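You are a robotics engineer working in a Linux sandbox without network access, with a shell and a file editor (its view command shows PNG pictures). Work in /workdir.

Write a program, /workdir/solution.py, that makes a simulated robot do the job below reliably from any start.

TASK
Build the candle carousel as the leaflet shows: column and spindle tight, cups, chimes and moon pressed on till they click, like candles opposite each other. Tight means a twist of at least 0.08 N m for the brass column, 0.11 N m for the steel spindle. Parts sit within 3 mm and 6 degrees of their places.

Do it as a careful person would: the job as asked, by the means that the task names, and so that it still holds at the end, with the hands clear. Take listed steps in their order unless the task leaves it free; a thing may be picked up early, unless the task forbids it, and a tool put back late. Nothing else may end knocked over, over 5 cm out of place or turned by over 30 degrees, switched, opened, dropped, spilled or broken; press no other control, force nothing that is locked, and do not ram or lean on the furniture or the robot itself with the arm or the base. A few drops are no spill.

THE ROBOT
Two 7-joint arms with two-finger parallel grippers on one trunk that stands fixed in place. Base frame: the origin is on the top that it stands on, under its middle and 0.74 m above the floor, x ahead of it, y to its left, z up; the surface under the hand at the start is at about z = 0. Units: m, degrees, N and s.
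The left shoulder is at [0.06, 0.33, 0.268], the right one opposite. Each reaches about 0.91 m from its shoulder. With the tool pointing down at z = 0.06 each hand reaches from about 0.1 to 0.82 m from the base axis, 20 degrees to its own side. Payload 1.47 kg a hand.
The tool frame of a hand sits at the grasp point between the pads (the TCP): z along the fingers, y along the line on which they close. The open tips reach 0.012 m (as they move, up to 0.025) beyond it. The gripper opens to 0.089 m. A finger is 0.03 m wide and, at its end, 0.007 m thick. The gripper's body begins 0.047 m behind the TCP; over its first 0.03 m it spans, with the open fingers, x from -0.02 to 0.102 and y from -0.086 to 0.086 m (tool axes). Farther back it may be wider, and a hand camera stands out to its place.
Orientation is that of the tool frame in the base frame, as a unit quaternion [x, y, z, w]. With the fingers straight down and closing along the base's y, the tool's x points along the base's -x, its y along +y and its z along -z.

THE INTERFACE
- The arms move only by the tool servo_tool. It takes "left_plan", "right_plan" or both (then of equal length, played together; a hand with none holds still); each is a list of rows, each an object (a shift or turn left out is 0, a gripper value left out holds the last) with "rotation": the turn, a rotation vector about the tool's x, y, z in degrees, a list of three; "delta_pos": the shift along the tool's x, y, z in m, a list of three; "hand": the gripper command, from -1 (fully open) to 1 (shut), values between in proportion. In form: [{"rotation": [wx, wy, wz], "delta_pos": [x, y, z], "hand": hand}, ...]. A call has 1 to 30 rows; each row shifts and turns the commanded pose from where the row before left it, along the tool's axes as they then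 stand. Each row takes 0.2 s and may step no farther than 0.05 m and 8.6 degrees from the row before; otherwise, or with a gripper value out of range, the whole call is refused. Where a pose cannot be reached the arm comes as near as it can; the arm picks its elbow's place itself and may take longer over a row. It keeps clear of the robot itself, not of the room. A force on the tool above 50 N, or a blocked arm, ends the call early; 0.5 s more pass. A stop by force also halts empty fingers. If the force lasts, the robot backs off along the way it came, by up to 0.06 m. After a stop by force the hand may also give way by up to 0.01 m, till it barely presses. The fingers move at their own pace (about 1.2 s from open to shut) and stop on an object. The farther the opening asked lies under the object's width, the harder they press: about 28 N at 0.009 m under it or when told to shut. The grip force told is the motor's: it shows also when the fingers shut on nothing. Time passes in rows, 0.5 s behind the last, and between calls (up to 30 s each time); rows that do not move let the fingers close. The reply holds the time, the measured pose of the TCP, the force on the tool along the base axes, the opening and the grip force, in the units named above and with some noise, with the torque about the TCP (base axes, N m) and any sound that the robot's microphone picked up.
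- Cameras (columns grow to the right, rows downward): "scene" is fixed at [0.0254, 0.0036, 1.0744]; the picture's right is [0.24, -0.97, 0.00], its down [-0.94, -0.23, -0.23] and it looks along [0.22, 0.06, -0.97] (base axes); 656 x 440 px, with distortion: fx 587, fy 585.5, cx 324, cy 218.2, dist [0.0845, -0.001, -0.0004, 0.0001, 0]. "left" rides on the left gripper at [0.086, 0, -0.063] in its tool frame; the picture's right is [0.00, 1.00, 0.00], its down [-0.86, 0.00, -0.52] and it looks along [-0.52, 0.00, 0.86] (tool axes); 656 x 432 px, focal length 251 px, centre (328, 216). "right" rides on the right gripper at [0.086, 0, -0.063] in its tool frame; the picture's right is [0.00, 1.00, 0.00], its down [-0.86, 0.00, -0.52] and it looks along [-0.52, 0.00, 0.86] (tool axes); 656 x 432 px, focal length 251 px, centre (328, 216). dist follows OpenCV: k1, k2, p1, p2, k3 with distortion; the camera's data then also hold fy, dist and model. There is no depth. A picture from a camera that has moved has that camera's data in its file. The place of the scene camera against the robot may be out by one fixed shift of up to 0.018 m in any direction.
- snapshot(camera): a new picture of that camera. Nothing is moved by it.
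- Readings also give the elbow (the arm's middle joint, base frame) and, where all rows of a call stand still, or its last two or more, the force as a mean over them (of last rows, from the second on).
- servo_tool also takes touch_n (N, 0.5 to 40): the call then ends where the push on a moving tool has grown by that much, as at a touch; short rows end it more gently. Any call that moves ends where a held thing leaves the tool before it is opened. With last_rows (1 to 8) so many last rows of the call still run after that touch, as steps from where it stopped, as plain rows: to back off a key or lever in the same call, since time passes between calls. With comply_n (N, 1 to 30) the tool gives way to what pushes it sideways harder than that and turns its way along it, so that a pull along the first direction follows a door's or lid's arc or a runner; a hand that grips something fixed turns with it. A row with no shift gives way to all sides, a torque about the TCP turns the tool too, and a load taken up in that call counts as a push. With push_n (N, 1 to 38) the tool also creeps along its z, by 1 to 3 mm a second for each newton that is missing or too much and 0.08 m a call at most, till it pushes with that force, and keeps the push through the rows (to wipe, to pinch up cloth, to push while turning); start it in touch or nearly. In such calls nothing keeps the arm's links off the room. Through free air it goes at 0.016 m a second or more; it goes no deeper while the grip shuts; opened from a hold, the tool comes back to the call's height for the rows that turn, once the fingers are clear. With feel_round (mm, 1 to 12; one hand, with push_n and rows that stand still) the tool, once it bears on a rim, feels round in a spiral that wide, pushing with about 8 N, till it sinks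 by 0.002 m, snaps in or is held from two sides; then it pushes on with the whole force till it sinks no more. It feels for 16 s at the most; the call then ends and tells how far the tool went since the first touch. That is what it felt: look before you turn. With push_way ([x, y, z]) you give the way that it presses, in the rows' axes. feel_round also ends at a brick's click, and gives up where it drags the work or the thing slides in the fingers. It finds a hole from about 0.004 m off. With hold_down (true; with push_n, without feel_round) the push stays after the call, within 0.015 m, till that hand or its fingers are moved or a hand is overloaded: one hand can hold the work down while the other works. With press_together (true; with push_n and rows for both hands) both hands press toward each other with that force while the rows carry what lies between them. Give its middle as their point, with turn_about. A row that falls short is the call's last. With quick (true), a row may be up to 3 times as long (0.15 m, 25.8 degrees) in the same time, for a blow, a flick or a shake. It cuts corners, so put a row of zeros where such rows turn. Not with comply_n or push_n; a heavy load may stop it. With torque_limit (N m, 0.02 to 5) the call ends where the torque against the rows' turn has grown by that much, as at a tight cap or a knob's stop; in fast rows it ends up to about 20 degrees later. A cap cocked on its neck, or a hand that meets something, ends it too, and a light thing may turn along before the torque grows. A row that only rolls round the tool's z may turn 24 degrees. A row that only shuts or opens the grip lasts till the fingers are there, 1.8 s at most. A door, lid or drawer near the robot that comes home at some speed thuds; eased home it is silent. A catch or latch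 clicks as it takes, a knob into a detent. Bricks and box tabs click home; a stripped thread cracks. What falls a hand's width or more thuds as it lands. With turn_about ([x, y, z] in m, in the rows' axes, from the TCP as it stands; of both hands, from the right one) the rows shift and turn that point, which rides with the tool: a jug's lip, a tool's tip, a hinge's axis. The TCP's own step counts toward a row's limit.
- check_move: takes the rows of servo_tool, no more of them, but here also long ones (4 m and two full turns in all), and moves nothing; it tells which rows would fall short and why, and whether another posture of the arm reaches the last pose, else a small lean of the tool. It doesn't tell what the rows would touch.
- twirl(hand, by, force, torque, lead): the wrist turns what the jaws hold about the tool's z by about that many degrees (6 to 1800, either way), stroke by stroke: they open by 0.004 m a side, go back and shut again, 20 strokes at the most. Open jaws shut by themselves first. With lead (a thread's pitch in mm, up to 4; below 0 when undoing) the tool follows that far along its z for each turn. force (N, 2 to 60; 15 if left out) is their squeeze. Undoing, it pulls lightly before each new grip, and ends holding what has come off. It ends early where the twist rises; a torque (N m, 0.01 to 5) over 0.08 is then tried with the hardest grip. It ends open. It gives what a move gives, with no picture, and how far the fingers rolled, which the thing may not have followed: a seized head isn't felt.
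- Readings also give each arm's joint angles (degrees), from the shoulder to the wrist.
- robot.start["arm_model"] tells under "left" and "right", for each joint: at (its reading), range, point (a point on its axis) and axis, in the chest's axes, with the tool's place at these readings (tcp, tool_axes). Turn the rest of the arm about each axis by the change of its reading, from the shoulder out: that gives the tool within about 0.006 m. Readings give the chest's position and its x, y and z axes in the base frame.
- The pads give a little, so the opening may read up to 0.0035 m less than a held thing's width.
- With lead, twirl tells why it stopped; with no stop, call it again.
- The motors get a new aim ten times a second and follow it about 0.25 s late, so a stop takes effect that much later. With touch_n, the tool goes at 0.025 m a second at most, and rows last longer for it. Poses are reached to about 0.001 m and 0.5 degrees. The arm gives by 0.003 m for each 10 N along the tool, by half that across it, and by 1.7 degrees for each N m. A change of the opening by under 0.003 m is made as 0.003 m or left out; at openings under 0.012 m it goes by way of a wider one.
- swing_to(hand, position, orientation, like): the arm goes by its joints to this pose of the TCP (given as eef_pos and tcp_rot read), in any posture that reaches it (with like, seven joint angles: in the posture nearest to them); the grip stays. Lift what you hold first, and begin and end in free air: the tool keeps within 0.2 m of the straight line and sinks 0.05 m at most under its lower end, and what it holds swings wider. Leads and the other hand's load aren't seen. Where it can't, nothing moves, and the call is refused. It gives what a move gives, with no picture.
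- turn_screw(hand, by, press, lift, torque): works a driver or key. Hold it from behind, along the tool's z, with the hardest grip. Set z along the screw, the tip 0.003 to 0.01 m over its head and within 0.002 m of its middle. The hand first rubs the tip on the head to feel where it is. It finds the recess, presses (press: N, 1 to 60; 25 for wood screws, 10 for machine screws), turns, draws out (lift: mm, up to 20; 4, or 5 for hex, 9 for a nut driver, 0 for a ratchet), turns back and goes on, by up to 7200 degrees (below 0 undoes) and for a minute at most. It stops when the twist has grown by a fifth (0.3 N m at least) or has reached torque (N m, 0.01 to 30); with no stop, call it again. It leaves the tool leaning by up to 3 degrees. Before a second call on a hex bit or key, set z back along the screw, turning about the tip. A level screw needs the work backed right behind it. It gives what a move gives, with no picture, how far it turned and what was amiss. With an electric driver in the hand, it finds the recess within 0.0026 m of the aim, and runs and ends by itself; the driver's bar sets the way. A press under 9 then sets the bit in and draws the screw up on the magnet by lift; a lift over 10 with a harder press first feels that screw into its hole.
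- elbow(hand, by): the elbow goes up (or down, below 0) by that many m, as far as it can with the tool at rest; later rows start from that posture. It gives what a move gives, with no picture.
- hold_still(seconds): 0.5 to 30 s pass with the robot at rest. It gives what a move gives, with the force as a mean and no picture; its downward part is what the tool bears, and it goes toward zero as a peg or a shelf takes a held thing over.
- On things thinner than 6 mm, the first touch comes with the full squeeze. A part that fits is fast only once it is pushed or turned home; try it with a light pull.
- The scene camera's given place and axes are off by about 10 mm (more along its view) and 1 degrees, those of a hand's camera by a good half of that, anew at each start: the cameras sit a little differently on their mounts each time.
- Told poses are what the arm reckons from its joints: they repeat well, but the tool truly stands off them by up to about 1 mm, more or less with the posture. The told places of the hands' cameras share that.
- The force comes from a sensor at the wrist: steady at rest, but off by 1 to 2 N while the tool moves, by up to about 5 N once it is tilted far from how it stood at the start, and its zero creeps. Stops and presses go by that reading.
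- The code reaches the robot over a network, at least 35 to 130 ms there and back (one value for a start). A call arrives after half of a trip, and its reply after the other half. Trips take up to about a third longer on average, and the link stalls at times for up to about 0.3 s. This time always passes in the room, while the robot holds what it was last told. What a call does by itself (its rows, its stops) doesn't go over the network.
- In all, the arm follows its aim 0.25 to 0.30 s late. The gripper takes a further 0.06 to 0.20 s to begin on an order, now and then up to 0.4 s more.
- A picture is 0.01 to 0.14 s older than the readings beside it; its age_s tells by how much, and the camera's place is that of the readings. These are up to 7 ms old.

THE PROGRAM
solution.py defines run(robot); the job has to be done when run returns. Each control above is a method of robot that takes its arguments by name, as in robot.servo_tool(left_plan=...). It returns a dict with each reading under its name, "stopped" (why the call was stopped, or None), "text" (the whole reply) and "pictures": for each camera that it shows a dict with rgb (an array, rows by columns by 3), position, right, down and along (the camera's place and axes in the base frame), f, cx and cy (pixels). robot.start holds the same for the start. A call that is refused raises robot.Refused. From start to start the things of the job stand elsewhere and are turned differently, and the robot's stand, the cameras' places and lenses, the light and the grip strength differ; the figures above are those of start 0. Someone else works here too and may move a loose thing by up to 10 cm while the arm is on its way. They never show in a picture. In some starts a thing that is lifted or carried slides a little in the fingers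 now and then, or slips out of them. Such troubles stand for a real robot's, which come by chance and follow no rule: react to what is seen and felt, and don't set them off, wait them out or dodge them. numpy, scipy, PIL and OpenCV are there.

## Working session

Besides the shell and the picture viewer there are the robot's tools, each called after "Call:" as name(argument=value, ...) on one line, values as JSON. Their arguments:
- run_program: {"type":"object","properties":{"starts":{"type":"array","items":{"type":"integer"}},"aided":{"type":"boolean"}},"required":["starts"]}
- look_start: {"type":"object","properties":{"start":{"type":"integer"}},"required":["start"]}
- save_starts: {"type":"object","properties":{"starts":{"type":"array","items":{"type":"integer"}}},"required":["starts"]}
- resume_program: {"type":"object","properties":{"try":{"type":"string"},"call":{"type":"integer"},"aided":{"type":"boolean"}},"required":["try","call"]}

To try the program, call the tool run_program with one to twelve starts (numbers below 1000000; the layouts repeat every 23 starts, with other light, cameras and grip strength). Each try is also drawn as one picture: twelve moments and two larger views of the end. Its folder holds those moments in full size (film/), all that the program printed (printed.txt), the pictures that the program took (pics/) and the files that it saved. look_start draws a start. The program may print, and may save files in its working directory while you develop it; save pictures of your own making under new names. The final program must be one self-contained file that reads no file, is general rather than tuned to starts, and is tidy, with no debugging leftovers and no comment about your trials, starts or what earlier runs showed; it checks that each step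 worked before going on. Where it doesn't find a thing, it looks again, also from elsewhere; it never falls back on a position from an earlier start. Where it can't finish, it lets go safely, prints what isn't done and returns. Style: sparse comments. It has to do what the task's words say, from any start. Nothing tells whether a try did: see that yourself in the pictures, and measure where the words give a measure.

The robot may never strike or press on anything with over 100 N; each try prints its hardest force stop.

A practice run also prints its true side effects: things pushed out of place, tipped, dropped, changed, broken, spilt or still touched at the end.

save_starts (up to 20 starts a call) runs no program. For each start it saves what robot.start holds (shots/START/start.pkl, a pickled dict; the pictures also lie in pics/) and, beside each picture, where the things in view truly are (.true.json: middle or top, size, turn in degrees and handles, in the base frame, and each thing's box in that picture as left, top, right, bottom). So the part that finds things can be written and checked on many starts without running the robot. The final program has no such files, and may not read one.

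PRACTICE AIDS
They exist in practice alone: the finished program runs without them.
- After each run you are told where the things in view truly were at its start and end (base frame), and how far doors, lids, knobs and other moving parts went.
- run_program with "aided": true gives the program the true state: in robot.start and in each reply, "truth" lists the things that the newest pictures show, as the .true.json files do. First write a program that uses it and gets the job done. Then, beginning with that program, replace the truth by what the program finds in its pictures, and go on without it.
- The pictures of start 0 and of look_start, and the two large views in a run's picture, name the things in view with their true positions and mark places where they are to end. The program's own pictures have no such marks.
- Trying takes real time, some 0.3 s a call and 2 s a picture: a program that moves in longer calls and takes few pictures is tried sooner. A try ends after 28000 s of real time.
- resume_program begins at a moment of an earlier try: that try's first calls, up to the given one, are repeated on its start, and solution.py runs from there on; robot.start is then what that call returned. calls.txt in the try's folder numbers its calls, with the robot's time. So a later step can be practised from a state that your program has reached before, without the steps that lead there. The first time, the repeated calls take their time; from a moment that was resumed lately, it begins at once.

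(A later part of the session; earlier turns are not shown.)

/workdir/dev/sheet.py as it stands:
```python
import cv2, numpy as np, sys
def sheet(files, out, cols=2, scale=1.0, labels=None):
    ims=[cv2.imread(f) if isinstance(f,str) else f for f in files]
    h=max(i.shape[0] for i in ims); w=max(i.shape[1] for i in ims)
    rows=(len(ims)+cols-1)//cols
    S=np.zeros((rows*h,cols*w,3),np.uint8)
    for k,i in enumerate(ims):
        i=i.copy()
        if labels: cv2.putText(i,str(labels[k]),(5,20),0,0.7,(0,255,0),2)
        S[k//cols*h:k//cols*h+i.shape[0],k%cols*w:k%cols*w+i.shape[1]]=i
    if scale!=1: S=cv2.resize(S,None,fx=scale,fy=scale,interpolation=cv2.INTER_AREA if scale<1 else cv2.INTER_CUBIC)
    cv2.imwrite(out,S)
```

```bash
cd /workdir; cat dev/src/l_cell.py
```

```text
# ---------------------------------------------------------------- the job

# Where each hand looks to survey its side of the table: x, the distance to its side, and the heading toward the middle.
SURVEY = [(0.32, 0.04, 20), (0.3, 0.04, 110), (0.33, 0.24, 80), (0.3, 0.27, 0), (0.45, 0.27, 0), (0.4, 0.25, -60),
          (0.24, 0.2, 170), (0.11, 0.16, 160), (0.15, 0.44, 170)]
PECKS = np.vstack([circle(0, 0, n=1), circle(0.55 * MM, 0, n=5)[[0, 2, 4, 1, 3]], circle(MM, 0, n=7)[[1, 4, 0, 3, 6, 2, 5]]])


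class Cell(Scene):
    def __init__(self, robot):
        super().__init__()
        self.robot, self.clicked, self.failures, self.rng = robot, False, 0, np.random.default_rng(0)
        self.last_seen = None
        self.hands = {name: Hand(self, name, robot.start["arm_model"][name]) for name in HANDS}
        for hand in self.hands.values():
            hand.read(robot.start)

    def call(self, name, **arguments):
        reply = getattr(self.robot, name)(**arguments)
        self.clicked |= any(sound in str(reply.get("heard")) for sound in ("snap", "click"))
        if "left_eef_pos" in reply:
            for hand in self.hands.values():
                hand.read(reply)
        for hand in self.hands.values():
            if hand.held and (hand.opening < hand.grasp.width / 2 or "left the tool" in str(reply["stopped"])):
                part, hand.held, hand.aim = hand.held, None, hand.T
                self.parts.remove(part)
                self.last_seen = part.middle() * (1, 1, 0)
                raise Trouble(f"the {part.kind} slipped out of the fingers")
        return reply

    def luck(self):
        """After failures, choices are varied."""
        return self.rng.random() * min(self.failures, 3) * 0.4

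    def nearest(self, point):
        return sorted(self.hands.values(), key=lambda hand: norm(hand.arm.shoulder - point))

    # ------------------------------------------------------------ looking

    def look(self, hand, points, distance, heading=None, leans=(0, 20), unlike=(), subjects=()):
        if heading is None:
            heading = yaw_of(hand.T @ inv(DOWN)) + 100 * self.luck()
        options = viewpoints(hand, np.atleast_2d(points), distance, heading, leans, unlike, subjects)
        for T, way in itertools.islice(options, 3):
            if hand.travel(way):
                if apart(T, hand.T)[0] > 0.003:
                    hand.line(T)
                return hand.snap()
        return None

    def look_round(self, points, distance, count, subjects=(), leans=(0, 20)):
        """Views of the points from several sides."""
        views = []
        for hand in self.nearest(np.atleast_2d(points).mean(0)):
            if len(views) < count:
                hand.other.park(np.atleast_2d(points).mean(0))
            while len(views) < count:
                view = self.look(hand, points, distance, None, leans, [v.eye() for v in views], subjects)
                if not view:
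                    break
                views.append(view)
        return views

    def scan(self, hand, looks, distance, turned=0):
        hand.other.park()
        hand.jaws(WIDE)
        for x, aside, heading in looks:
            if aside * hand.side < self.wall.shape.corners[:, 1].min():
                if view := self.look(hand, (x, aside * hand.side, 0.02), distance, turned - heading * hand.side, (0,)):
                    yield view

    def survey(self):
        left, right = self.hands.values()
        views = [hand.snap() for hand in (left, right)]
        for hand, view in zip((left, right), views):
            hand.calibrate(view)
        self.locate_wall(views)
        for turned in (0, 40, -40):
            views = list(self.scan(right, SURVEY, 0.27, turned))
            for view in self.scan(left, SURVEY, 0.27, turned):
                views.append(view)
                self.locate_wall(views[-4:])
            if self.locate_fixtures(views):
                self.locate_wall(views)
                return self.search(views)
        raise Trouble("the base and the boards weren't found")

    def inspect(self, part):
        """Measures a loose part anew from close by, or forgets it if it isn't there; gives it and the views."""
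        views = self.look_round(part.skin(24), 0.12 + part.shape.radius, 2, [part])
        self.parts.remove(part)
        self.last_seen = part.middle()
        search = self.searching(views, KINDS[part.kind][0])
        best = self.judge(search, part.kind, part.shape, part.T)
        if views and (best.merit < 0.7 or tilt_of(best.T) > 8):
            best = self.match(search, [part.kind], part.middle(), best)
        if best.merit < 0.45 or self.taken(best.skin()):
            return None, views
        self.parts.append(best)
        return best, views

    def search(self, views=()):
        """Looks until every part is accounted for: in the views, round the last place, then all over, ever closer."""
        def more_views():
            yield views
            if self.last_seen is not None:
                yield self.look_round(self.last_seen * (1, 1, 0) + 0.03 * EZ, 0.26, 4)
            fellows = [part.middle() for part in self.parts if part.kind in self.missing() and not part.host]
            first = self.last_seen if self.last_seen is not None else fellows[0] if fellows else EY
            for distance, looks in ((0.24, [(x, y, 50 + heading) for x, y, heading in SURVEY]),
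                                    (0.19, [(x, y, heading) for y in (0.08, 0.24, 0.4) for x in (0.1, 0.27, 0.44)
                                            for heading in (0, 120)])):
                for hand in self.nearest(first):
                    yield list(self.scan(hand, looks, distance))

        batches = more_views()
        while self.missing():
            batch = next(batches, None)
            if batch is None:
                break
            known = list(self.parts)
            if batch:
                self.identify(batch)
            for part in [part for part in self.parts if part not in known and part.merit < 0.64]:
                self.inspect(part)
        self.last_seen = None

    def check_carousel(self, views):
        """Measures the carousel anew, and looks for it if it isn't where it was."""
        base, before = self.base, self.base.T
        fit([(view, base) for view in views], {base: doubt((2, 2, 0.2), (0.03, 0.03, 0.7))}, self.solids(), (4, 3, 2, 1.5))
        merit, weight = rating(views, base, self.solids())
        if merit < 0.45 and weight > 0.2:
            base.T = before
            return False
        self.settle()
        return True

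    def find_carousel(self):
        views = self.look_round(self.base.middle(), 0.33 + self.top() / 2, 3, self.parts)
        found, ratings = self.locate_base(views).T, {}
        for yaw in sorted(range(0, 360, 90), key=lambda yaw: apart(found @ turn(EZ, yaw), self.base.T)[1]):
            self.base.T = found @ turn(EZ, yaw)
            self.settle()
            ratings[yaw] = sum(rating(views, part, self.solids(), 2)[0] for part in self.parts if part.host) - 0.05 * len(ratings)
        self.base.T = found @ turn(EZ, max(ratings, key=ratings.get))
        if not self.check_carousel(views):
            raise Trouble("the carousel wasn't found")

    def host_doubt(self, host):
        if host.kind == "hub":
            return doubt((0.8, 0.8, 0.6), (2.5, 2.5, 6), shift(*HUB_PIVOT))
        return host.doubt((0.9, 0.9, 0.6), 0.2, 2 if host.kind == "bar" else 0.4)

    def face_hub(self, hub, views):
        """The hub turns freely, so its turn is sought widely."""
        def merit(T):
            return rating(views, Body(hub.shape, T), self.solids(hub, *self.fitted("vane")), 1.5)[0]

        hub.T = max((hub.T @ turn(EZ, yaw) for yaw in (0, *range(-35, 36, 5))), key=merit)

    def measure(self, hand, views, host=None, earlier=()):
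        """Measures how the part sits in the hand, and where its host is, in the frame of the first view."""
        part = hand.held
        doubts = {part: hand.grasp.doubt(1.5, 3), **view_doubts(views[1:], 1.2), **view_doubts(earlier, 0.3)}
        sights = [(view, part) for view in views]
        if host:
            doubts[host] = self.host_doubt(host)
            sights += [(view, host) for view in (*views, *earlier)]
        fit(sights, doubts, self.solids(), (6, 4, 3, 2, 1.5, 1.5))
        hand.grip = inv(hand.tool) @ part.T
        if host:
            self.keep_turn(host)
        return rating(views, part, self.solids())[0]

    # ------------------------------------------------------------ fetching

    def choose(self, kind):
        """A loose part of the kind, freshly seen."""
        for _ in range(4):
            if not self.loose(kind):
                self.search()
            if not self.loose(kind):
                break
            part, views = self.inspect(min(self.loose(kind), key=lambda p: abs(p.T[1, 3]) - (15 < tilt_of(p.T) < 45) + self.luck()))
            if part:
                return part, views
            self.search(views)
        raise Trouble(f"no {kind} was found")

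    def approach(self, hand, part, grasp, run):
        """Goes the last stretch to the grasp, feeling its way, and closes."""
        goal = part.T @ grasp.T
        hand.line(goal @ shift(0, 0, -min(run, 0.025)), step=0.015)
        hand.backing = run
        if hand.line(goal, step=0.005, touch_n=6):
            if apart(goal, hand.tool)[0] > 0.003:
                raise Trouble(f"the fingers met something on their way to the {part.kind}")
            hand.move(-0.0006 * goal[:3, 2])
        hand.close_on(part, grasp)

    def pick(self, hand, part, views, grasp, way, run):
        hand.withdraw()
        hand.jaws(grasp.wide)
        hand.follow(way)
        hand.line(part.T @ grasp.T @ shift(0, 0, -run))
        view, before = hand.snap(), part.middle()
        fit([(v, part) for v in (view, *views)], {part: part.doubt(1.5, 2, 3), **view_doubts(views, 0.6)},
            self.solids(), (4, 3, 2, 1.5))
        merit, weight = rating([view], part, self.solids())
        if norm(part.middle() - before) > 0.004 or merit < 0.35 and weight > 0.3:
            raise Trouble(f"the {part.kind} isn't where it was")
        self.approach(hand, part, grasp, run)
        if Space(hand).sweep([moved(hand.T, 0.004 * EZ), moved(hand.T, 0.15 * EZ)], hand.opening) > 0:
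            hand.backing = 0.0
        hand.move((0.003 if hand.backing else 0.018) * EZ, step=0.004)
        hand.withdraw()
        self.measure(hand, [hand.snap()])

    def hand_over(self, giver):
        taker, part = giver.other, giver.held
        taker.park()
        plan = cheapest(meetings(giver, part, giver.grasp, giver.grip), 3)
        if not plan:
            raise Trouble(f"the {part.kind} can't be handed over")
        _, hold, tool, way = plan
        giver.follow(way)
        giver.line(tool)
        views = [giver.snap()]
        self.measure(giver, views)
        goal = part.T @ hold.T
        taker.jaws(hold.wide)
        taker.follow(Space(taker).way([goal @ shift(0, 0, -0.05), goal], hold.wide, margin=0.001))
        seen = Part(part.kind, part.T)
        for run in (0.05, 0.022):
            taker.line(seen.T @ hold.T @ shift(0, 0, -run))
            taker.backing = 0.05 - run
            views.append(taker.snap())
            fit([(view, seen) for view in views], {seen: seen.doubt(1.5, 2, 2), **view_doubts(views[:1], 1.2)},
                self.solids(part), (5, 4, 3, 2, 1.5))
        self.approach(taker, seen, hold, 0.022)
        giver.let_go()
        giver.backing, taker.backing = 0.05, 0.0
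        self.parts[self.parts.index(part)] = seen
        giver.withdraw()
        self.measure(taker, [taker.snap()])
        return taker

    def fetch(self, kind):
        """Brings a part of the kind into a hand that can fit it and gives that hand, or only lays it out better."""
        part, views = self.choose(kind)

        def direct(hand):
            seats = {}

            def usable(grasp):
                if grasp.family not in seats:
                    seats[grasp.family] = cheapest(seatings(hand, part, grasp, inv(grasp.T)), 2)
                return seats[grasp.family]

            for cost, grasp, *rest in picks(hand, part, holds_of(kind), usable):
                yield cost + seats[grasp.family][0], grasp, *rest

        def indirect(hand):
            def usable(grasp):
                return grasp.fits(part.shape) and any(takeovers(kind, grasp, inv(grasp.T)))

            for cost, grasp, *rest in itertools.islice(picks(hand, part, pinches_of(part), usable), 6):
                if meeting := next(meetings(hand, part, grasp, inv(grasp.T)), None):
                    yield cost + meeting[0], grasp, *rest

        def anyhow(hand):
            return picks(hand, part, pinches_of(part), lambda grasp: grasp.fits(part.shape))

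        for options, tries in ((direct, 6), (indirect, 3), (anyhow, 6)):
            for hand in self.nearest(part.middle()):
                if norm(hand.arm.shoulder - part.middle()) < 0.85:
                    hand.other.park(part.middle())
                    if plan := cheapest(options(hand), tries):
                        self.pick(hand, part, views, *plan[1:])
                        if options is anyhow:
                            self.set_down(hand)
                            raise Trouble(f"the {kind} had to be laid out in the open first")
                        return hand if options is direct else self.hand_over(hand)
        raise Trouble(f"the {kind} lies where it can't be grasped")

    def set_down(self, hand):
        """Lays what the hand holds on a free spot."""
        space, load, part = Space(hand), hand.load(), hand.held
        attitude = frame(hand.T[:3, :3])
        erect = aligning(part.T[:3, 2], EZ) @ attitude
        attitude = erect if erect[2, 2] < -0.7 else aligning(hand.T[:3, 2], -EZ) @ attitude
        others = np.vstack([other.skin(200) for other in self.parts if other is not part])
        spots = [np.array([x, y * hand.side, 0]) for y in (0.2, 0.14, 0.27, 0.34) for x in (0.33, 0.26, 0.4, 0.19)]
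        for spot in sorted(spots, key=lambda spot: -min(0.08, norm((others - spot)[:, :2]).min())):
            under = self.floor(spot + circle(0.035, 0, n=8))
            corners = np.vstack([apply(attitude @ load.T, load.shape.corners), apply(attitude, hand.gripper().shape.corners)])
            T = moved(attitude, spot + (under.max() + 0.006 - corners[:, 2].min()) * EZ)
            way = np.ptp(under) == 0 and space.way([T], hand.grasp.wide, load)
            if way and hand.travel(way):
                hand.line(T, step=0.02)
                hand.move(-0.03 * EZ, step=0.002, touch_n=3)
                hand.let_go()
                part.merit = 0
                return hand.withdraw()
        raise Trouble(f"there is no place to lay the {part.kind} down")

    # ------------------------------------------------------------ fitting

    def bring(self, hand):
        """Carries the part over a seat, and gives the host, the seat and a view of them."""
        part = hand.held
        for _ in range(4):
            plan = cheapest(seatings(hand, part, hand.grasp, hand.grip), 5)
            if not plan:
                raise Trouble(f"the {part.kind} can't be fitted in this grip")
            _, host, seat, way = plan
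            planned = host.T @ seat @ inv(hand.grip)
            hand.follow(way)
            view = hand.snap()
            if not self.check_carousel([view]):
                self.set_down(hand)
                self.find_carousel()
                raise Trouble("the carousel wasn't where it had been")
            if host.kind == "hub":
                self.face_hub(host, [view])
            self.measure(hand, [view], host)
            view.screens.append(Body(part.shape, part.T))
            distance, turned = apart(planned, host.T @ seat @ inv(hand.grip))
            if distance < 0.006 and turned < 9:
                return host, seat, view
            self.settle()
        raise Trouble("the carousel doesn't stand still")

    def insert(self, hand, host, seat, offsets):
        """Lowers the part at each of the offsets until it is home, or on its thread; tells whether it is."""
        joint, goal = JOINTS[hand.held.kind], host.T @ seat @ inv(hand.grip)
        up, left = (host.T @ seat)[:3, 2], joint.clear * MM
        for offset in offsets:
            T = moved(goal, offset)
            hand.line(moved(T, (left + 0.003) * up), step=0.005, rest=2)
            zero, self.clicked = hand.force, False
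            hand.line(moved(T, -0.002 * up), step=0.0015, touch_n=4)
            left = (hand.tool[:3, 3] - goal[:3, 3]) @ up
            if not joint.torque and (joint.click or MM < left < joint.mouth * MM):
                hand.shove(T, 10, zero)
                left = (hand.tool[:3, 3] - goal[:3, 3]) @ up
            if left < joint.mouth * MM and joint.click:
                hand.shove(T, 40, zero)
                if not self.clicked:
                    raise Trouble(f"the {hand.held.kind} didn't click")
            if self.clicked or left < (joint.mouth if joint.torque else 1.8) * MM:
                return True
            hand.move(0.003 * up, step=0.003)
        hand.line(moved(goal, (joint.clear + 6) * MM * up), step=0.005)
        return False

    def screw(self, hand, part, axis):
        """Turns the part home stroke by stroke, until the wrist feels well over the twist that is asked for."""
        grasp, needed = hand.grasp, JOINTS[part.kind].torque
        hand.let_go()
        hand.line(moved(pointing(yaw_of(hand.T @ inv(DOWN))), (*axis, hand.tool[2, 3])), step=0.004)
        for _ in range(20):
            hand.roll(hand.free_roll(-1), rest=2)
            zero = hand.moment[2]
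            hand.jaws(0)
            if abs(hand.opening - grasp.width) > 0.003:
                break
            stroke = hand.free_roll(1)
            hand.roll(stroke - 20, 0.0008, rest=2, torque_limit=0.09)
            twists = [hand.moment[2] - zero]
            while len(twists) < 14 and max(twists) < needed + 0.08 and (len(twists) < 3 or max(twists[-3:]) > 0.045):
                hand.roll(3, rest=2)
                twists.append(hand.moment[2] - zero)
            hand.jaws(grasp.wide)
            if max(twists) > needed + 0.04 and np.median(twists[-3:]) > 0.06:
                return
        hand.jaws(grasp.wide)
        raise Trouble(f"the {part.kind} didn't get tight")

    def sits(self, part, views):
        """Whether the views show a part in its seat."""
        seen, host = Part(part.kind, part.T), Part(part.host.kind, part.host.T)
        others = self.solids(part, part.host)
        fit([(view, body) for view in views for body in (seen, host)],
            {seen: seen.doubt(2.5, 3, 4), host: self.host_doubt(host), **view_doubts(views[1:], 1.2)}, others, (5, 3, 2, 1.5))
        miss = inv(part.seat) @ inv(host.T) @ seen.T
        merit = rating(views, seen, [*others, host])[0]
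        if merit < 0.4 or norm(miss[:3, 3]) > 0.0025 or tilt_of(miss) > 6 or part.kind == "bar" and abs(yaw_of(miss)) > 4:
            return False
        part.T = part.host.T @ inv(host.T) @ seen.T
        self.keep_turn(part)
        self.settle()
        return True

    def place(self, hand):
        part, watcher, joint = hand.held, hand.other, JOINTS[hand.held.kind]
        watcher.park()
        host, seat, high = self.bring(hand)
        hand.line(moved(host.T @ seat @ inv(hand.grip), (joint.clear + 6) * MM * EZ), step=0.025)
        mouth = apply(host.T @ seat, lathe((0.006, joint.clear * MM), (0.006, joint.clear * MM + 0.012), n=6))
        eyes = [apply(hand.T, hand.camera[:3, 3])]
        for offsets in (PECKS[:4], PECKS[[0, 4, 5, 6, 7]], PECKS[[0, 8, 9, 10, 11, 12]], PECKS[:6]):
            watched = self.look(watcher, mouth, 0.17, -90 * watcher.side, (40, 25, 55), eyes[:1] + eyes[1:][-1:], [part, host])
            views = [hand.snap()] + [watched] * bool(watched)
            eyes += [view.eye() for view in views[1:]]
            if self.measure(hand, views, host, [high]) < 0.3:
                raise Trouble(f"the {part.kind} isn't in the hand as it was")
            if self.insert(hand, host, seat, offsets):
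                break
        else:
            raise Trouble(f"the {part.kind} didn't go in")
        views = []
        if joint.torque:
            watcher.park()
            self.screw(hand, part, (host.T @ seat)[:2, 3])
        else:
            hand.let_go()
            views = [watcher.snap()] * bool(watched)
            watcher.park()
        self.attach(part, host, seat)
        hand.move(0.02 * EZ, step=0.008)
        hand.withdraw()
        if not self.sits(part, [hand.snap(), *views]):
            self.recheck(part)

    def recheck(self, part):
        """Takes a closer look at a part that should be in its seat; if it isn't, it counts as loose again."""
        views = self.look_round(part.skin(24), 0.19, 3, [part], (30, 10, 45))
        self.check_carousel(views)
        for hub in self.fitted("hub"):
            self.face_hub(hub, views)
            self.keep_turn(hub)
            self.settle()
        if not self.sits(part, views):
            part.host = None
            raise Trouble(f"the {part.kind} isn't in its seat")

    def recover(self):
        for hand in self.hands.values():
            if not hand.held:
                hand.park()
        for hand in self.hands.values():
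            if hand.held:
                hand.withdraw()
                self.set_down(hand)
                hand.park()

    def build(self):
        self.survey()
        while self.unfitted():
            kind = self.unfitted()[0]
            try:
                if self.failures:
                    self.recover()
                    self.search()
                self.place(self.fetch(kind))
                self.failures = 0
            except Trouble as trouble:
                self.failures += 1
                if self.failures > 7:
                    raise
                print(f"{kind}: {trouble}; trying again")


def run(robot):
    cell = Cell(robot)
    try:
        cell.build()
    except Trouble as trouble:
        print(f"Giving up: {trouble}. Not fitted: {', '.join(cell.unfitted())}.")
    try:
        cell.recover()
    except Trouble as trouble:
        print(f"The hands could not be cleared: {trouble}.")
```

```bash
cd /workdir; cat dev/mock.py; cat dev/mock.sh; cat dev/lib.py; cat dev/ex/h.py; ls dev dev/ex; ls runs | tail -5
```

```text
exec(open('/workdir/dev/lib.py').read())
class Refused(Exception): pass
class Bot:
    Refused=Refused
    def __init__(s,k):
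        s.start=pickle.load(open('/workdir/shots/%d/start.pkl'%k,'rb')); s.t=0; s.n=0
        s.arm={h:Arm(s.start['arm_model'][h],shift(*s.start['chest position'])) for h in HANDS}
        s.q={h:np.array(s.start[h+'_joint angles'],float) for h in HANDS}; s.o={h:WIDE for h in HANDS}; s.aim={h:s.arm[h].pose(s.q[h])[0] for h in HANDS}; s.width=0
    def reply(s):
        r={'stopped':None}; s.n+=1
        for h in HANDS:
            T=s.arm[h].pose(s.q[h])[0]
            r.update({h+'_joint angles':s.q[h],h+'_opening':s.o[h],h+'_tcp_rot':Rotation.from_matrix(T[:3,:3]).as_quat(),h+'_eef_pos':T[:3,3],h+'_moment':np.zeros(3),h+'_contact_force':np.zeros(3)})
        return r
    def swing_to(s,hand,position,like,orientation):
        s.t+=0.8+np.abs(s.q[hand]-like).max()/45; s.q[hand]=np.array(like); s.aim[hand]=s.arm[hand].pose(s.q[hand])[0]; return s.reply()
    def snapshot(s,camera): s.t+=0.8; return s.reply()
    def servo_tool(s,left_plan=None,right_plan=None,**k):
        h='left' if left_plan else 'right'; s.t+=0.5
        for row in left_plan or right_plan:
            s.t+=0.2
            if 'hand' in row: s.o[h]=max((1-row['hand'])/2*WIDE,s.width if row['hand']==1 else 0); s.t+=1
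            s.aim[h]=s.aim[h]@twist(np.r_[row.get('delta_pos',[0,0,0]),np.radians(row.get('rotation',[0,0,0]))])
            q,ok=s.arm[h].solve(s.aim[h],s.q[h][None]); s.q[h]=q[0]
            if not ok[0] or s.arm[h].room(q[0])<0: print('   !! unreachable',h,q[0])
        return s.reply()
class V:
    def __init__(s,h): s.e=apply(h.T,h.camera[:3,3]); s.error=Pose(); s.screens=[]
    def eye(s): return s.e
def _snap(h): h.cell.call('snapshot',camera=h.name); return V(h)
Hand.snap=_snap
fit=lambda *a,**k:None
rating=lambda *a,**k:(0.8,1)
_close=Hand.close_on
def close_on(h,part,g): h.cell.robot.width=g.width; _close(h,part,g)
Hand.close_on=close_on
VERB=len(sys.argv)>2
class M(Cell):
    def survey(s):
        parts,boards,leaf,wall=pickle.load(open('/workdir/dev/v/det%d.pkl'%s.k,'rb'))
        if VERB or 1:
            n=[len(list(s.scan(h,SURVEY,0.27))) for h in (s.hands['right'],s.hands['left'])]; s.out=['survey%s'%n]
        s.wall=slab((-900,900),(wall*1000,1000),(0,1500)); s.leaflet=easel(leaf,213); s.clutter=[]
        s.boards=[Body(Solid([block((-145, 145), (-120, 120), (0, 18))], 12),T) for T in boards]
        s.parts=[Part(k,T) for k,T in parts]; s.base=s.parts[0]
        if s.k==13: s.parts=[p for p in s.parts if p.T[1,3]>-0.5]
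        for kind in s.missing():
            if kind=='spindle': s.parts.append(Part(kind,moved(s.loose('column')[0].T,(0.065,0,0))))
            elif kind=='vane': s.parts.append(Part(kind,upright((0.018,-0.204,0.003),40)@turn(EX,90)))
            else: s.parts.append(Part(kind,upright((0.407,0.434,0.004) if s.k==16 else (0.465,0.216,0.004))))
    def inspect(s,part):
        views=s.look_round(part.skin(24),0.12+part.shape.radius,2,[part])
        if len(views)<2: s.out.append('views%d'%len(views))
        return part,views
    def look(s,hand,*a,**k):
        v=super().look(hand,*a,**k)
        if v is None and s.base: s.out.append('nolook(%s)'%hand.name[0])
        return v
    def hand_over(s,g):
        super().hand_over(g); s.out.append('HO%s'%(g.other.held.T[:3,3]*100).round().astype(int))
        if VERB: print('   handover',g.other.held.T[:3,3],g.grasp.centre,g.other.grasp.family)
        return g.other
    def insert(s,hand,host,seat,offsets):
        hand.line(host.T@seat@inv(hand.grip)); sp=Space(hand,[hand.held]).tool(hand.T,hand.grasp.loose)
        s.out.append('%s/%s'%(hand.held.kind[:3],hand.name[0])+(str(hand.grasp.family[0]) if hand.held.kind in('vane','bar') else '')+('(%.1f)'%(sp*1000) if sp<0.001 else ''))
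        if VERB: print(hand.held.kind,hand.name,hand.grasp.family,'q',hand.q.round(),'spare %.1f'%(sp*1000),'t %.0f cpu %.0f'%(s.robot.t,time.process_time()))
        return True
    def screw(s,hand,part,axis):
        hand.let_go(); hand.roll(hand.free_roll(-1)); a=hand.free_roll(1); s.out.append('roll%.0f'%a); hand.roll(a)
    def set_down(s,hand):
        p=hand.held; super().set_down(hand); s.out.append('DOWN(tilt %.0f)'%tilt_of(p.T))
for k in eval(sys.argv[1]):
    c=M(Bot(k)); c.k=k; t=time.process_time()
    try: c.build()
    except Trouble as e: print('GAVE UP',e)
    print(k,' '.join(c.out),'| t %.0f calls %d cpu %.0f'%(c.robot.t,c.robot.n,time.process_time()-t))
export OMP_NUM_THREADS=1; cd /workdir; (python3 dev/mock.py "${1:-[0,1,2,3,4,6,7]}" > /tmp/a.txt 2>&1 & python3 dev/mock.py "${2:-[10,13,14,16,17,19,20,22]}" > /tmp/b.txt 2>&1; wait); cat /tmp/a.txt /tmp/b.txt | grep -v '^GAVE' | uniq -c | sed -e 's/chi\/r chi\/r cup\/l cup\/l cup\/l cup\/l pur\/l pur\/l whi\/l whi\/l/../; s/survey\[9, 8\] col\/l roll... //; s/spi\/l roll... //' | cut -c1-260
import glob,pickle,sys,time,json
for _f in sorted(glob.glob('/workdir/dev/src/*.py')): exec(compile(open(_f).read(),_f,'exec'))
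sys.path.insert(0,'/workdir/dev')
from sheet import sheet
np.set_printoptions(precision=2,suppress=True,linewidth=200)
def draw(view,bodies,centre=None,half=60,scale=4,others=(),gamma=1.0,rot=True):
    c=view.project(apply(bodies[0].T,bodies[0].shape.middle)) if centre is None else np.array(centre,float)
    half=np.broadcast_to(half,2)
    o=np.round(c-half); M=np.array([[scale,0,-o[0]*scale],[0,scale,-o[1]*scale]],float)
    im=cv2.warpAffine(view.rgb[:,:,::-1].copy(),M,(int(2*half[0]*scale),int(2*half[1]*scale)),flags=cv2.INTER_CUBIC)
    im=(255*np.clip(im/255,0,1)**gamma).astype(np.uint8)
    for b in bodies:
        idx,outer=view.contour(b,list(others)+list(bodies),500)
        if len(idx)==0: continue
        _,uv,n=view.lines(b,idx)
        for p,k in zip((uv-o)*scale,outer>0.5):
            if scale>2: cv2.circle(im,(int(p[0]*8),int(p[1]*8)),8,(255,0,0) if k else (0,160,0),-1,cv2.LINE_AA,3)
            elif 0<=p[0]<im.shape[1]-1 and 0<=p[1]<im.shape[0]-1: im[int(p[1]+.5),int(p[0]+.5)]=(255,0,0) if k else (0,200,0)
    return cv2.rotate(im,cv2.ROTATE_180) if rot else im
import pickle,time,os,traceback
np.set_printoptions(precision=2,suppress=True,linewidth=200)
MOUNT={'right':twist(np.r_[-4.09,-2.4,-8.64,0.42,8.84,-1.61]*MM),'left':twist(np.r_[6.25,-0.44,4.59,6.4,7.9,2.3]*MM)}
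S0=pickle.load(open('/workdir/shots/0/start.pkl','rb'))
def pr(T): return '%s yaw %.1f tilt %.1f'%(T[:3,3]*1000,yaw_of(T),tilt_of(T))
class Rec:
    def __init__(s,robot): s.r=robot; s.Refused=robot.Refused; s.start={**S0,**robot.start}; s.log=[]; s.pics=[]; s.n=0; s.last=robot.start; s.tag=''
    def __getattr__(s,name):
        def f(**k):
            s.n+=1
            try: r=getattr(s.r,name)(**k)
            except s.r.Refused as e: print('REFUSED',name,str(e)[:60],np.round(k.get('like',0)),np.round(s.last.get(k.get('hand','')+'_joint angles',0))); raise
            if name=='snapshot':
                p=dict(r['pictures'][k['camera']]); p['reply']={a:v for a,v in s.last.items() if a not in('pictures','text','arm_model')}; p['cam']=k['camera']; p['truth']=r.get('truth'); s.pics.append((s.tag,p)); s.truth=r.get('truth')
            else:
                s.last=r; s.log.append((s.n,name,k,{a:b for a,b in r.items() if a!='pictures'}))
                for l in r['text'].split('\n'):
                    if 'sound' in l or 'heard' in l or 'click' in l or 'thud' in l: print('   #%d'%s.n,l)
            return r
        return f
def box(xs,ys,zs,sp=12): return Body(Solid([block(xs,ys,zs)],sp),np.eye(4))
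ROUND=spread((3,3,2),(2,2,0.01)); ANY=spread((3,3,2),(2,2,6)); FIX=spread((1,1,0.5),(0.2,0.2,0.5)); FIXR=spread((1,1,0.5),(0.2,0.2,0.01))
BASE=upright((0.2594,0.0705,0.0),-33.8)
class X:
    def __init__(s,robot):
        s.robot=Rec(robot); s.hands={h:Hand(s,h,S0['arm_model'][h]) for h in HANDS}; s.L,s.R=s.hands['left'],s.hands['right']
        for h in HANDS: s.hands[h].mount=Pose(MOUNT[h])
        s.boards=[box((170,470),(225,465),(0,18)),box((150,440),(-320,-92),(0,18))]
        s.fixtures=[box((-300,900),(-900,900),(-50,0),400),*s.boards,box((-120,85),(-60,60),(0,135)),box((-110,25),(-30,30),(0,900),40),box((-900,900),(540,600),(0,1500),400),
                    Body(Solid([np.vstack([block((485,),(-235,215),(0,)),block((640,),(-235,215),(270,)),block((760,),(-235,215),(0,))])],30),np.eye(4))]
        s.parts=[]; s.p={}
        if 'left_eef_pos' not in robot.start: s.call('hold_still',seconds=0.5)
        else:
            for h in s.hands.values(): h.read(robot.start)
    def add(s,name,T,sig):
        b=Body(shape_of(name.rstrip('0123456789')),T,sig); s.parts.append(b); s.p[name]=b; return b
    def call(s,name,**k):
        r=getattr(s.robot,name)(**k)
        for h in s.hands.values(): h.read(r)
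        return r
    def say(s,h,tag=''):
        r=s.robot.last; extra=[l for l in r['text'].split('\n') if l and not l.startswith(('left_','right_','time','chest')) and 'joints allow' not in l]
        e=' | '.join(extra).replace('the force on the tool changed by as much as was asked','TOUCH').replace("the commanded pose now lies on the row's line, as far along as the tool got",'').replace('the commanded pose is now the measured one','=')
        print('#%d t%.0f'%(s.robot.n,r['time']),tag,h.name[0],h.T[:3,3]*1000,'d',(h.T[:3,3]-h.aim[:3,3])*1000,'F',h.force,'M',h.moment*1000,'o %.1f'%(h.opening*1000),e[:300])
    def true(s,name):
        for t in s.robot.truth or []:
            if name in t['name']: print('   true',t['name'],t['centre'],t['yaw'],t['tilt'],t['foot_top_z'])
    def snap(s,h,tag=''):
        s.robot.tag=tag; v=h.snap(); v.error.sigma=spread(0.3,0.08); return v
    def go(s,h,*poses,skip=()):
        sp=Space(h,skip); g=sp.tool(poses[0],h.opening,h.load()); ps=sp.postures(poses,h.q)
        if g<0 or not ps or not h.travel(ps,sp): raise Trouble('no way %s gap %.3f postures %d'%(pr(poses[0]),g,len(ps)))
    def eye(s,h,target,dist,R,down=20):
        C=R@h.camera; ray=C[:3,:3]@unit([0,-np.tan(np.radians(down)),1]); return moved(R,np.array(target)-dist*ray-C[:3,3])
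    def save(s):
        pickle.dump(s.robot.pics,open('pics.pkl','wb')); pickle.dump(s.robot.log,open('log.pkl','wb'))
        pickle.dump(({n:(b.T,b.sigma) for n,b in s.p.items()},{n:([k for k,b in s.p.items() if b is h.held],h.grip) for n,h in s.hands.items()}),open('state.pkl','wb'))
    def restore(s,n):
        import glob; P,H=pickle.load(open(glob.glob('/workdir/runs/%03d_*/state.pkl'%n)[0],'rb'))
        for k,(T,sig) in P.items(): s.add(k,T,sig)
        for n,(k,g) in H.items():
            if k: s.hands[n].held=s.p[k[0]]; s.hands[n].grip=g
    def fit(s,vs,bs,**k):
        for b in bs: b.first=b.T.copy()
        fit([(v,b) for v in vs for b in bs],[*s.boards,*s.parts],**k)
    def locate(s,h,b,yaws,dist=0.15,lean=0,down=12):
        vs=[]
        for yaw in yaws: s.go(h,s.eye(h,apply(b.T,b.shape.middle),dist,pointing(yaw,lean),down=down)); vs.append(s.snap(h,'find'))
        s.fit(vs,[b]); print('found',pr(b.T),['%.2f'%agreement(v,b,s.boards)[0] for v in vs]); return vs
    def take(s,h,b,G,opening,back=0.05,lift=0.08,shut=0):
        h.jaws(opening*MM); s.go(h,G@shift(0,0,-back),G,moved(G,(0,0,lift))); h.line(G,step=0.012,rest=2); s.say(h,'at'); v=s.snap(h,'pre')
        h.jaws(shut*MM); s.say(h,'shut'); v=s.snap(h,'shut'); g=inv(v.tool)@b.T; h.held,h.grip=b,g
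        h.move((0,0,0.02),step=0.005); h.move((0,0,lift-0.02),rest=2); v=s.snap(h,'held'); sig=b.sigma; b.sigma=sig/4; s.fit([v],[b],reaches=(4,3,2,1.5)); b.sigma=sig; h.grip=inv(v.tool)@b.T
        print('grip',g[:3,3]*1000,'->',untwist(inv(g)@h.grip)*np.r_[[1000]*3,[57.3]*3],'%.2f'%agreement(v,b)[0])
    def portrait(s,h,looks=((0,0),(50,0),(-40,45),(20,-70)),at=(0.3,0,0.36)):
        """held part shown to the other hand: (yaw about its axis, tilt of its underside toward the camera)"""
        o=h.other; b=h.held; side=1 if h.name=='left' else -1; at=np.array(at)
        try:
            s.go(h,moved(pointing(-90*side,0),at+(0,0.12*side,0)))
            o.jaws(WIDE); s.go(o,s.eye(o,at,0.19,pointing(90*side,62),down=0))
        except Trouble as e: print(e); return
        for yaw,tilt in looks:
            Rt=turn(EZ,-90*side)@turn(EY,-tilt)@turn(EZ,yaw)@DOWN
            T=moved(Rt,at-apply(Rt@h.grip,b.shape.middle))
            try: s.go(h,T)
            except Trouble as e: print(e); continue
            s.snap(o,'portrait'); s.robot.pics[-1][1]['part']=b.T.copy(); s.snap(h,'own'); s.robot.pics[-1][1]['part']=b.T.copy()
        s.go(o,moved(pointing(60*side,20),(0.3,-0.24*side,0.3)))
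    def hover(s,h,goal,host,up):
        b=h.held; T=moved(goal,(0,0,up))@inv(h.grip); s.go(h,moved(T,(0,0,0.02)),T,goal@inv(h.grip))
        h.line(T,step=0.01,rest=2); v=s.snap(h,'over'); v.error.sigma=None; H0=host[0].T.copy(); sig=b.sigma; b.sigma=sig/6
        s.fit([v],[b,*host],reaches=(4,3,2,1.5,1.5)); b.sigma=sig; h.grip=inv(v.tool)@b.T
        goal=host[0].T@inv(H0)@goal; print('host',pr(host[0].T),'part-goal',(b.T[:3,3]-goal[:3,3])*1000,'%.1f'%apart(goal,b.T)[1],['%.2f'%agreement(v,o,s.parts)[0] for o in (b,*host)])
        return moved(goal@inv(h.grip),h.T[:3,3]-v.tool[:3,3])
    def press(s,h,T,up,over=0.003,touch=5,step=0.0015):
        h.line(moved(T,(0,0,up)),step=0.005,rest=2); h.line(moved(T,(0,0,-over)),step=step,touch_n=touch); s.say(h,'touch'); print('   left to go',(h.T[:3,3]-T[:3,3])*1000)
    def roll(s,h,deg,lead=0,step=24,rest=0,tag='roll',**k):
        q0=h.q[6]; r=h.line(h.aim@turn(EZ,deg/2)@shift(0,0,lead*MM*deg/720),degrees=step,**k) if abs(deg)>170 else False
        if abs(deg)>170: deg/=2
        r=r or h.line(h.aim@turn(EZ,deg)@shift(0,0,lead*MM*deg/360),degrees=step,rest=rest,**k)
        if tag: s.say(h,tag+' q7 %.0f>%.0f'%(q0,h.q[6]))
        return r
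    def release(s,h,opening,up=0.06):
        h.jaws(opening*MM); s.say(h,'open'); b=h.held; h.held=None; h.move((0,0,up),step=0.015); return b
def run(robot):
    x=X(robot); t=time.time()
    try: main(x,x.L,x.R)
    except Exception as e: print('ERR',repr(e),[(f.name,f.lineno) for f in traceback.extract_tb(e.__traceback__)][1:7])
    finally: x.save(); print('calls',x.robot.n,'wall %.0f cpu %.0f'%(time.time()-t,time.process_time()))
def watch(x,h,at,yaws,dist=0.2,leans=(62,50,40)):
    h.jaws(WIDE)
    for d in (dist,dist+0.04,dist+0.08):
      for lean in leans:
        for yaw in yaws:
            T=x.eye(h,at,d,pointing(yaw,lean),down=15); sp=Space(h)
            if sp.tool(T,h.opening)>0.012 and h.travel(sp.postures([T],h.q),sp): print('watch',d,lean,yaw); return
    raise Trouble('no watch')
def shove(x,h,T,most=38,step=0.0018,snap=None,n=20,say=1):
    """down along -z, holding the measured place sideways"""
    f0=h.force.copy(); A=h.aim
    for i in range(n):
        e=T[:3,3]-h.T[:3,3]; f=h.force-f0; e=0.5*e+f*0.14*MM; e[2]=-step
        h.aim=A; h.move(e,rest=2); A=moved(A,e); h.aim=A
        done=x.robot.last.get('heard') or h.force[2]-f0[2]>most
        if done or i%say==0: print('   z %.1f'%((h.T[2,3]-T[2,3])*1000),'xy',(h.T[:2,3]-T[:2,3])*1000,'F',(h.force-f0).round(1),'M',h.moment*1000,'o %.1f'%(h.opening*1000))
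        if snap is not None and i%2: x.snap(snap,'push')
        if done: break
    h.line(moved(h.T,(0,0,0.0005)),step=0.005,rest=2); x.say(h,'relaxed')
def gap(h,T,skip=(),opening=None):
    return Space(h,skip).tool(T,opening or h.opening,h.load())*1000
def feed(x,h,T,most=3,step=0.002,rest=0,until=-0.003):
    f0=h.force.copy(); A=h.aim; out=[]
    for i in range(30):
        e=T[:3,3]-h.T[:3,3]; f=h.force-f0; f[np.abs(f)<0.7]=0; e=0.8*e+f*0.14*MM; e[2]=-step
        h.aim=A; h.move(e,rest=rest); A=moved(A,e); h.aim=A; d=(h.T[:3,3]-T[:3,3])*1000; f=h.force-f0
        out.append('%.1f(%.1f %.1f|%.1f %.1f %.1f)'%(d[2],d[0],d[1],*f))
        if f[2]>most or d[2]<until*1000: break
    print('  ',' '.join(out)); return d[2]
def corner(T,cx,cz,lean,flip=False):
    """tool with its lowest pad corner at (cx,cz) of the part; lean>0 toward +x"""
    s=1 if lean>0 else -1
    return T@shift(cx*MM,0,cz*MM)@turn(EY,lean)@shift(-s*0.015,0,0.0245)@pointing(0 if flip else 180)
dev:
ba0.py
ba1.py
ba2.py
build.py
data.py
det.sh
diag.py
dims.py
ex
exlib.py
lib.py
mock.py
mock.sh
off.py
p0.pkl
sheet.py
show.py
src
src_old
sv.py
t1.py
t2.py
t3.py
t_arm.py
t_c.py
t_col.py
t_det.py
t_fix.py
t_kin.py
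t_m.py
t_p.py
t_r.py
v
vdet.py
vdet2.py

dev/ex:
e1.py
e2.py
h.py
025_start22
025_start4
025_start5
025_start6
025_start7
```

```bash
cd /workdir; bash dev/mock.sh "[0,3,4]" "[16,19,6,20]"
```

```text
      3 vane: the right hand found no free way; trying again
      1 vane: the vane had to be laid out in the open first; trying again
      3 vane: the right hand found no free way; trying again
      6 vane: the left hand found no way aside; trying again
      1 0 bar/r0 .. hub/r van/r1 DOWN(tilt 90) HO[ 38 -21  13] van/l0 van/r0(-0.2) van/r1(-0.2) | t 1161 calls 729 cpu 140
      1 white candle: the right hand found no way aside; trying again
      1 vane: the vane had to be laid out in the open first; trying again
      6 vane: the vane lies where it can't be grasped; trying again
      1 3 bar/r0 .. whi/l hub/r van/r3 van/r1 van/r1(-0.2) van/r1(-0.2) DOWN(tilt 90) | t 1113 calls 708 cpu 57
     13 cup: the right hand found no way aside; trying again
      1 4 bar/r3 chi/r chi/r cup/l cup/l cup/l cup/l cup/l cup/l cup/l cup/l cup/l cup/l cup/l cup/l cup/l cup/l cup/l cup/l cup/l | t 1213 calls 709 cpu 180
      7 spindle: the left hand found no way aside; trying again
      1 16 bar/r0 | t 228 calls 122 cpu 13
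      1 white candle: the right hand found no way aside; trying again
      7 vane: the left hand found no way aside; trying again
      1 19 bar/r3 chi/r chi/r cup/l cup/l cup/l cup/l pur/l pur/l whi/l whi/r whi/l hub/r van/r0 van/r0 | t 864 calls 573 cpu 116
     10 vane: the vane lies where it can't be grasped; trying again
      1 6 bar/r0 .. hub/r van/r1 van/r1 van/r1(-0.2) van/r1(-0.2) nolook(r) nolook(l) views0 nolook(r) nolook(l) views0 nolook(r) nolook(l) views0 nolook(r) nolook(l) views0 nolook(r) nolook(l) views0 nolook(r) nolook(l) views0 nolook(r) nolook(l) views0 | t 1
      1 bar: the bar had to be laid out in the open first; trying again
      6 bar: the bar lies where it can't be grasped; trying again
      1 20 DOWN(tilt 0) | t 324 calls 178 cpu 16
```

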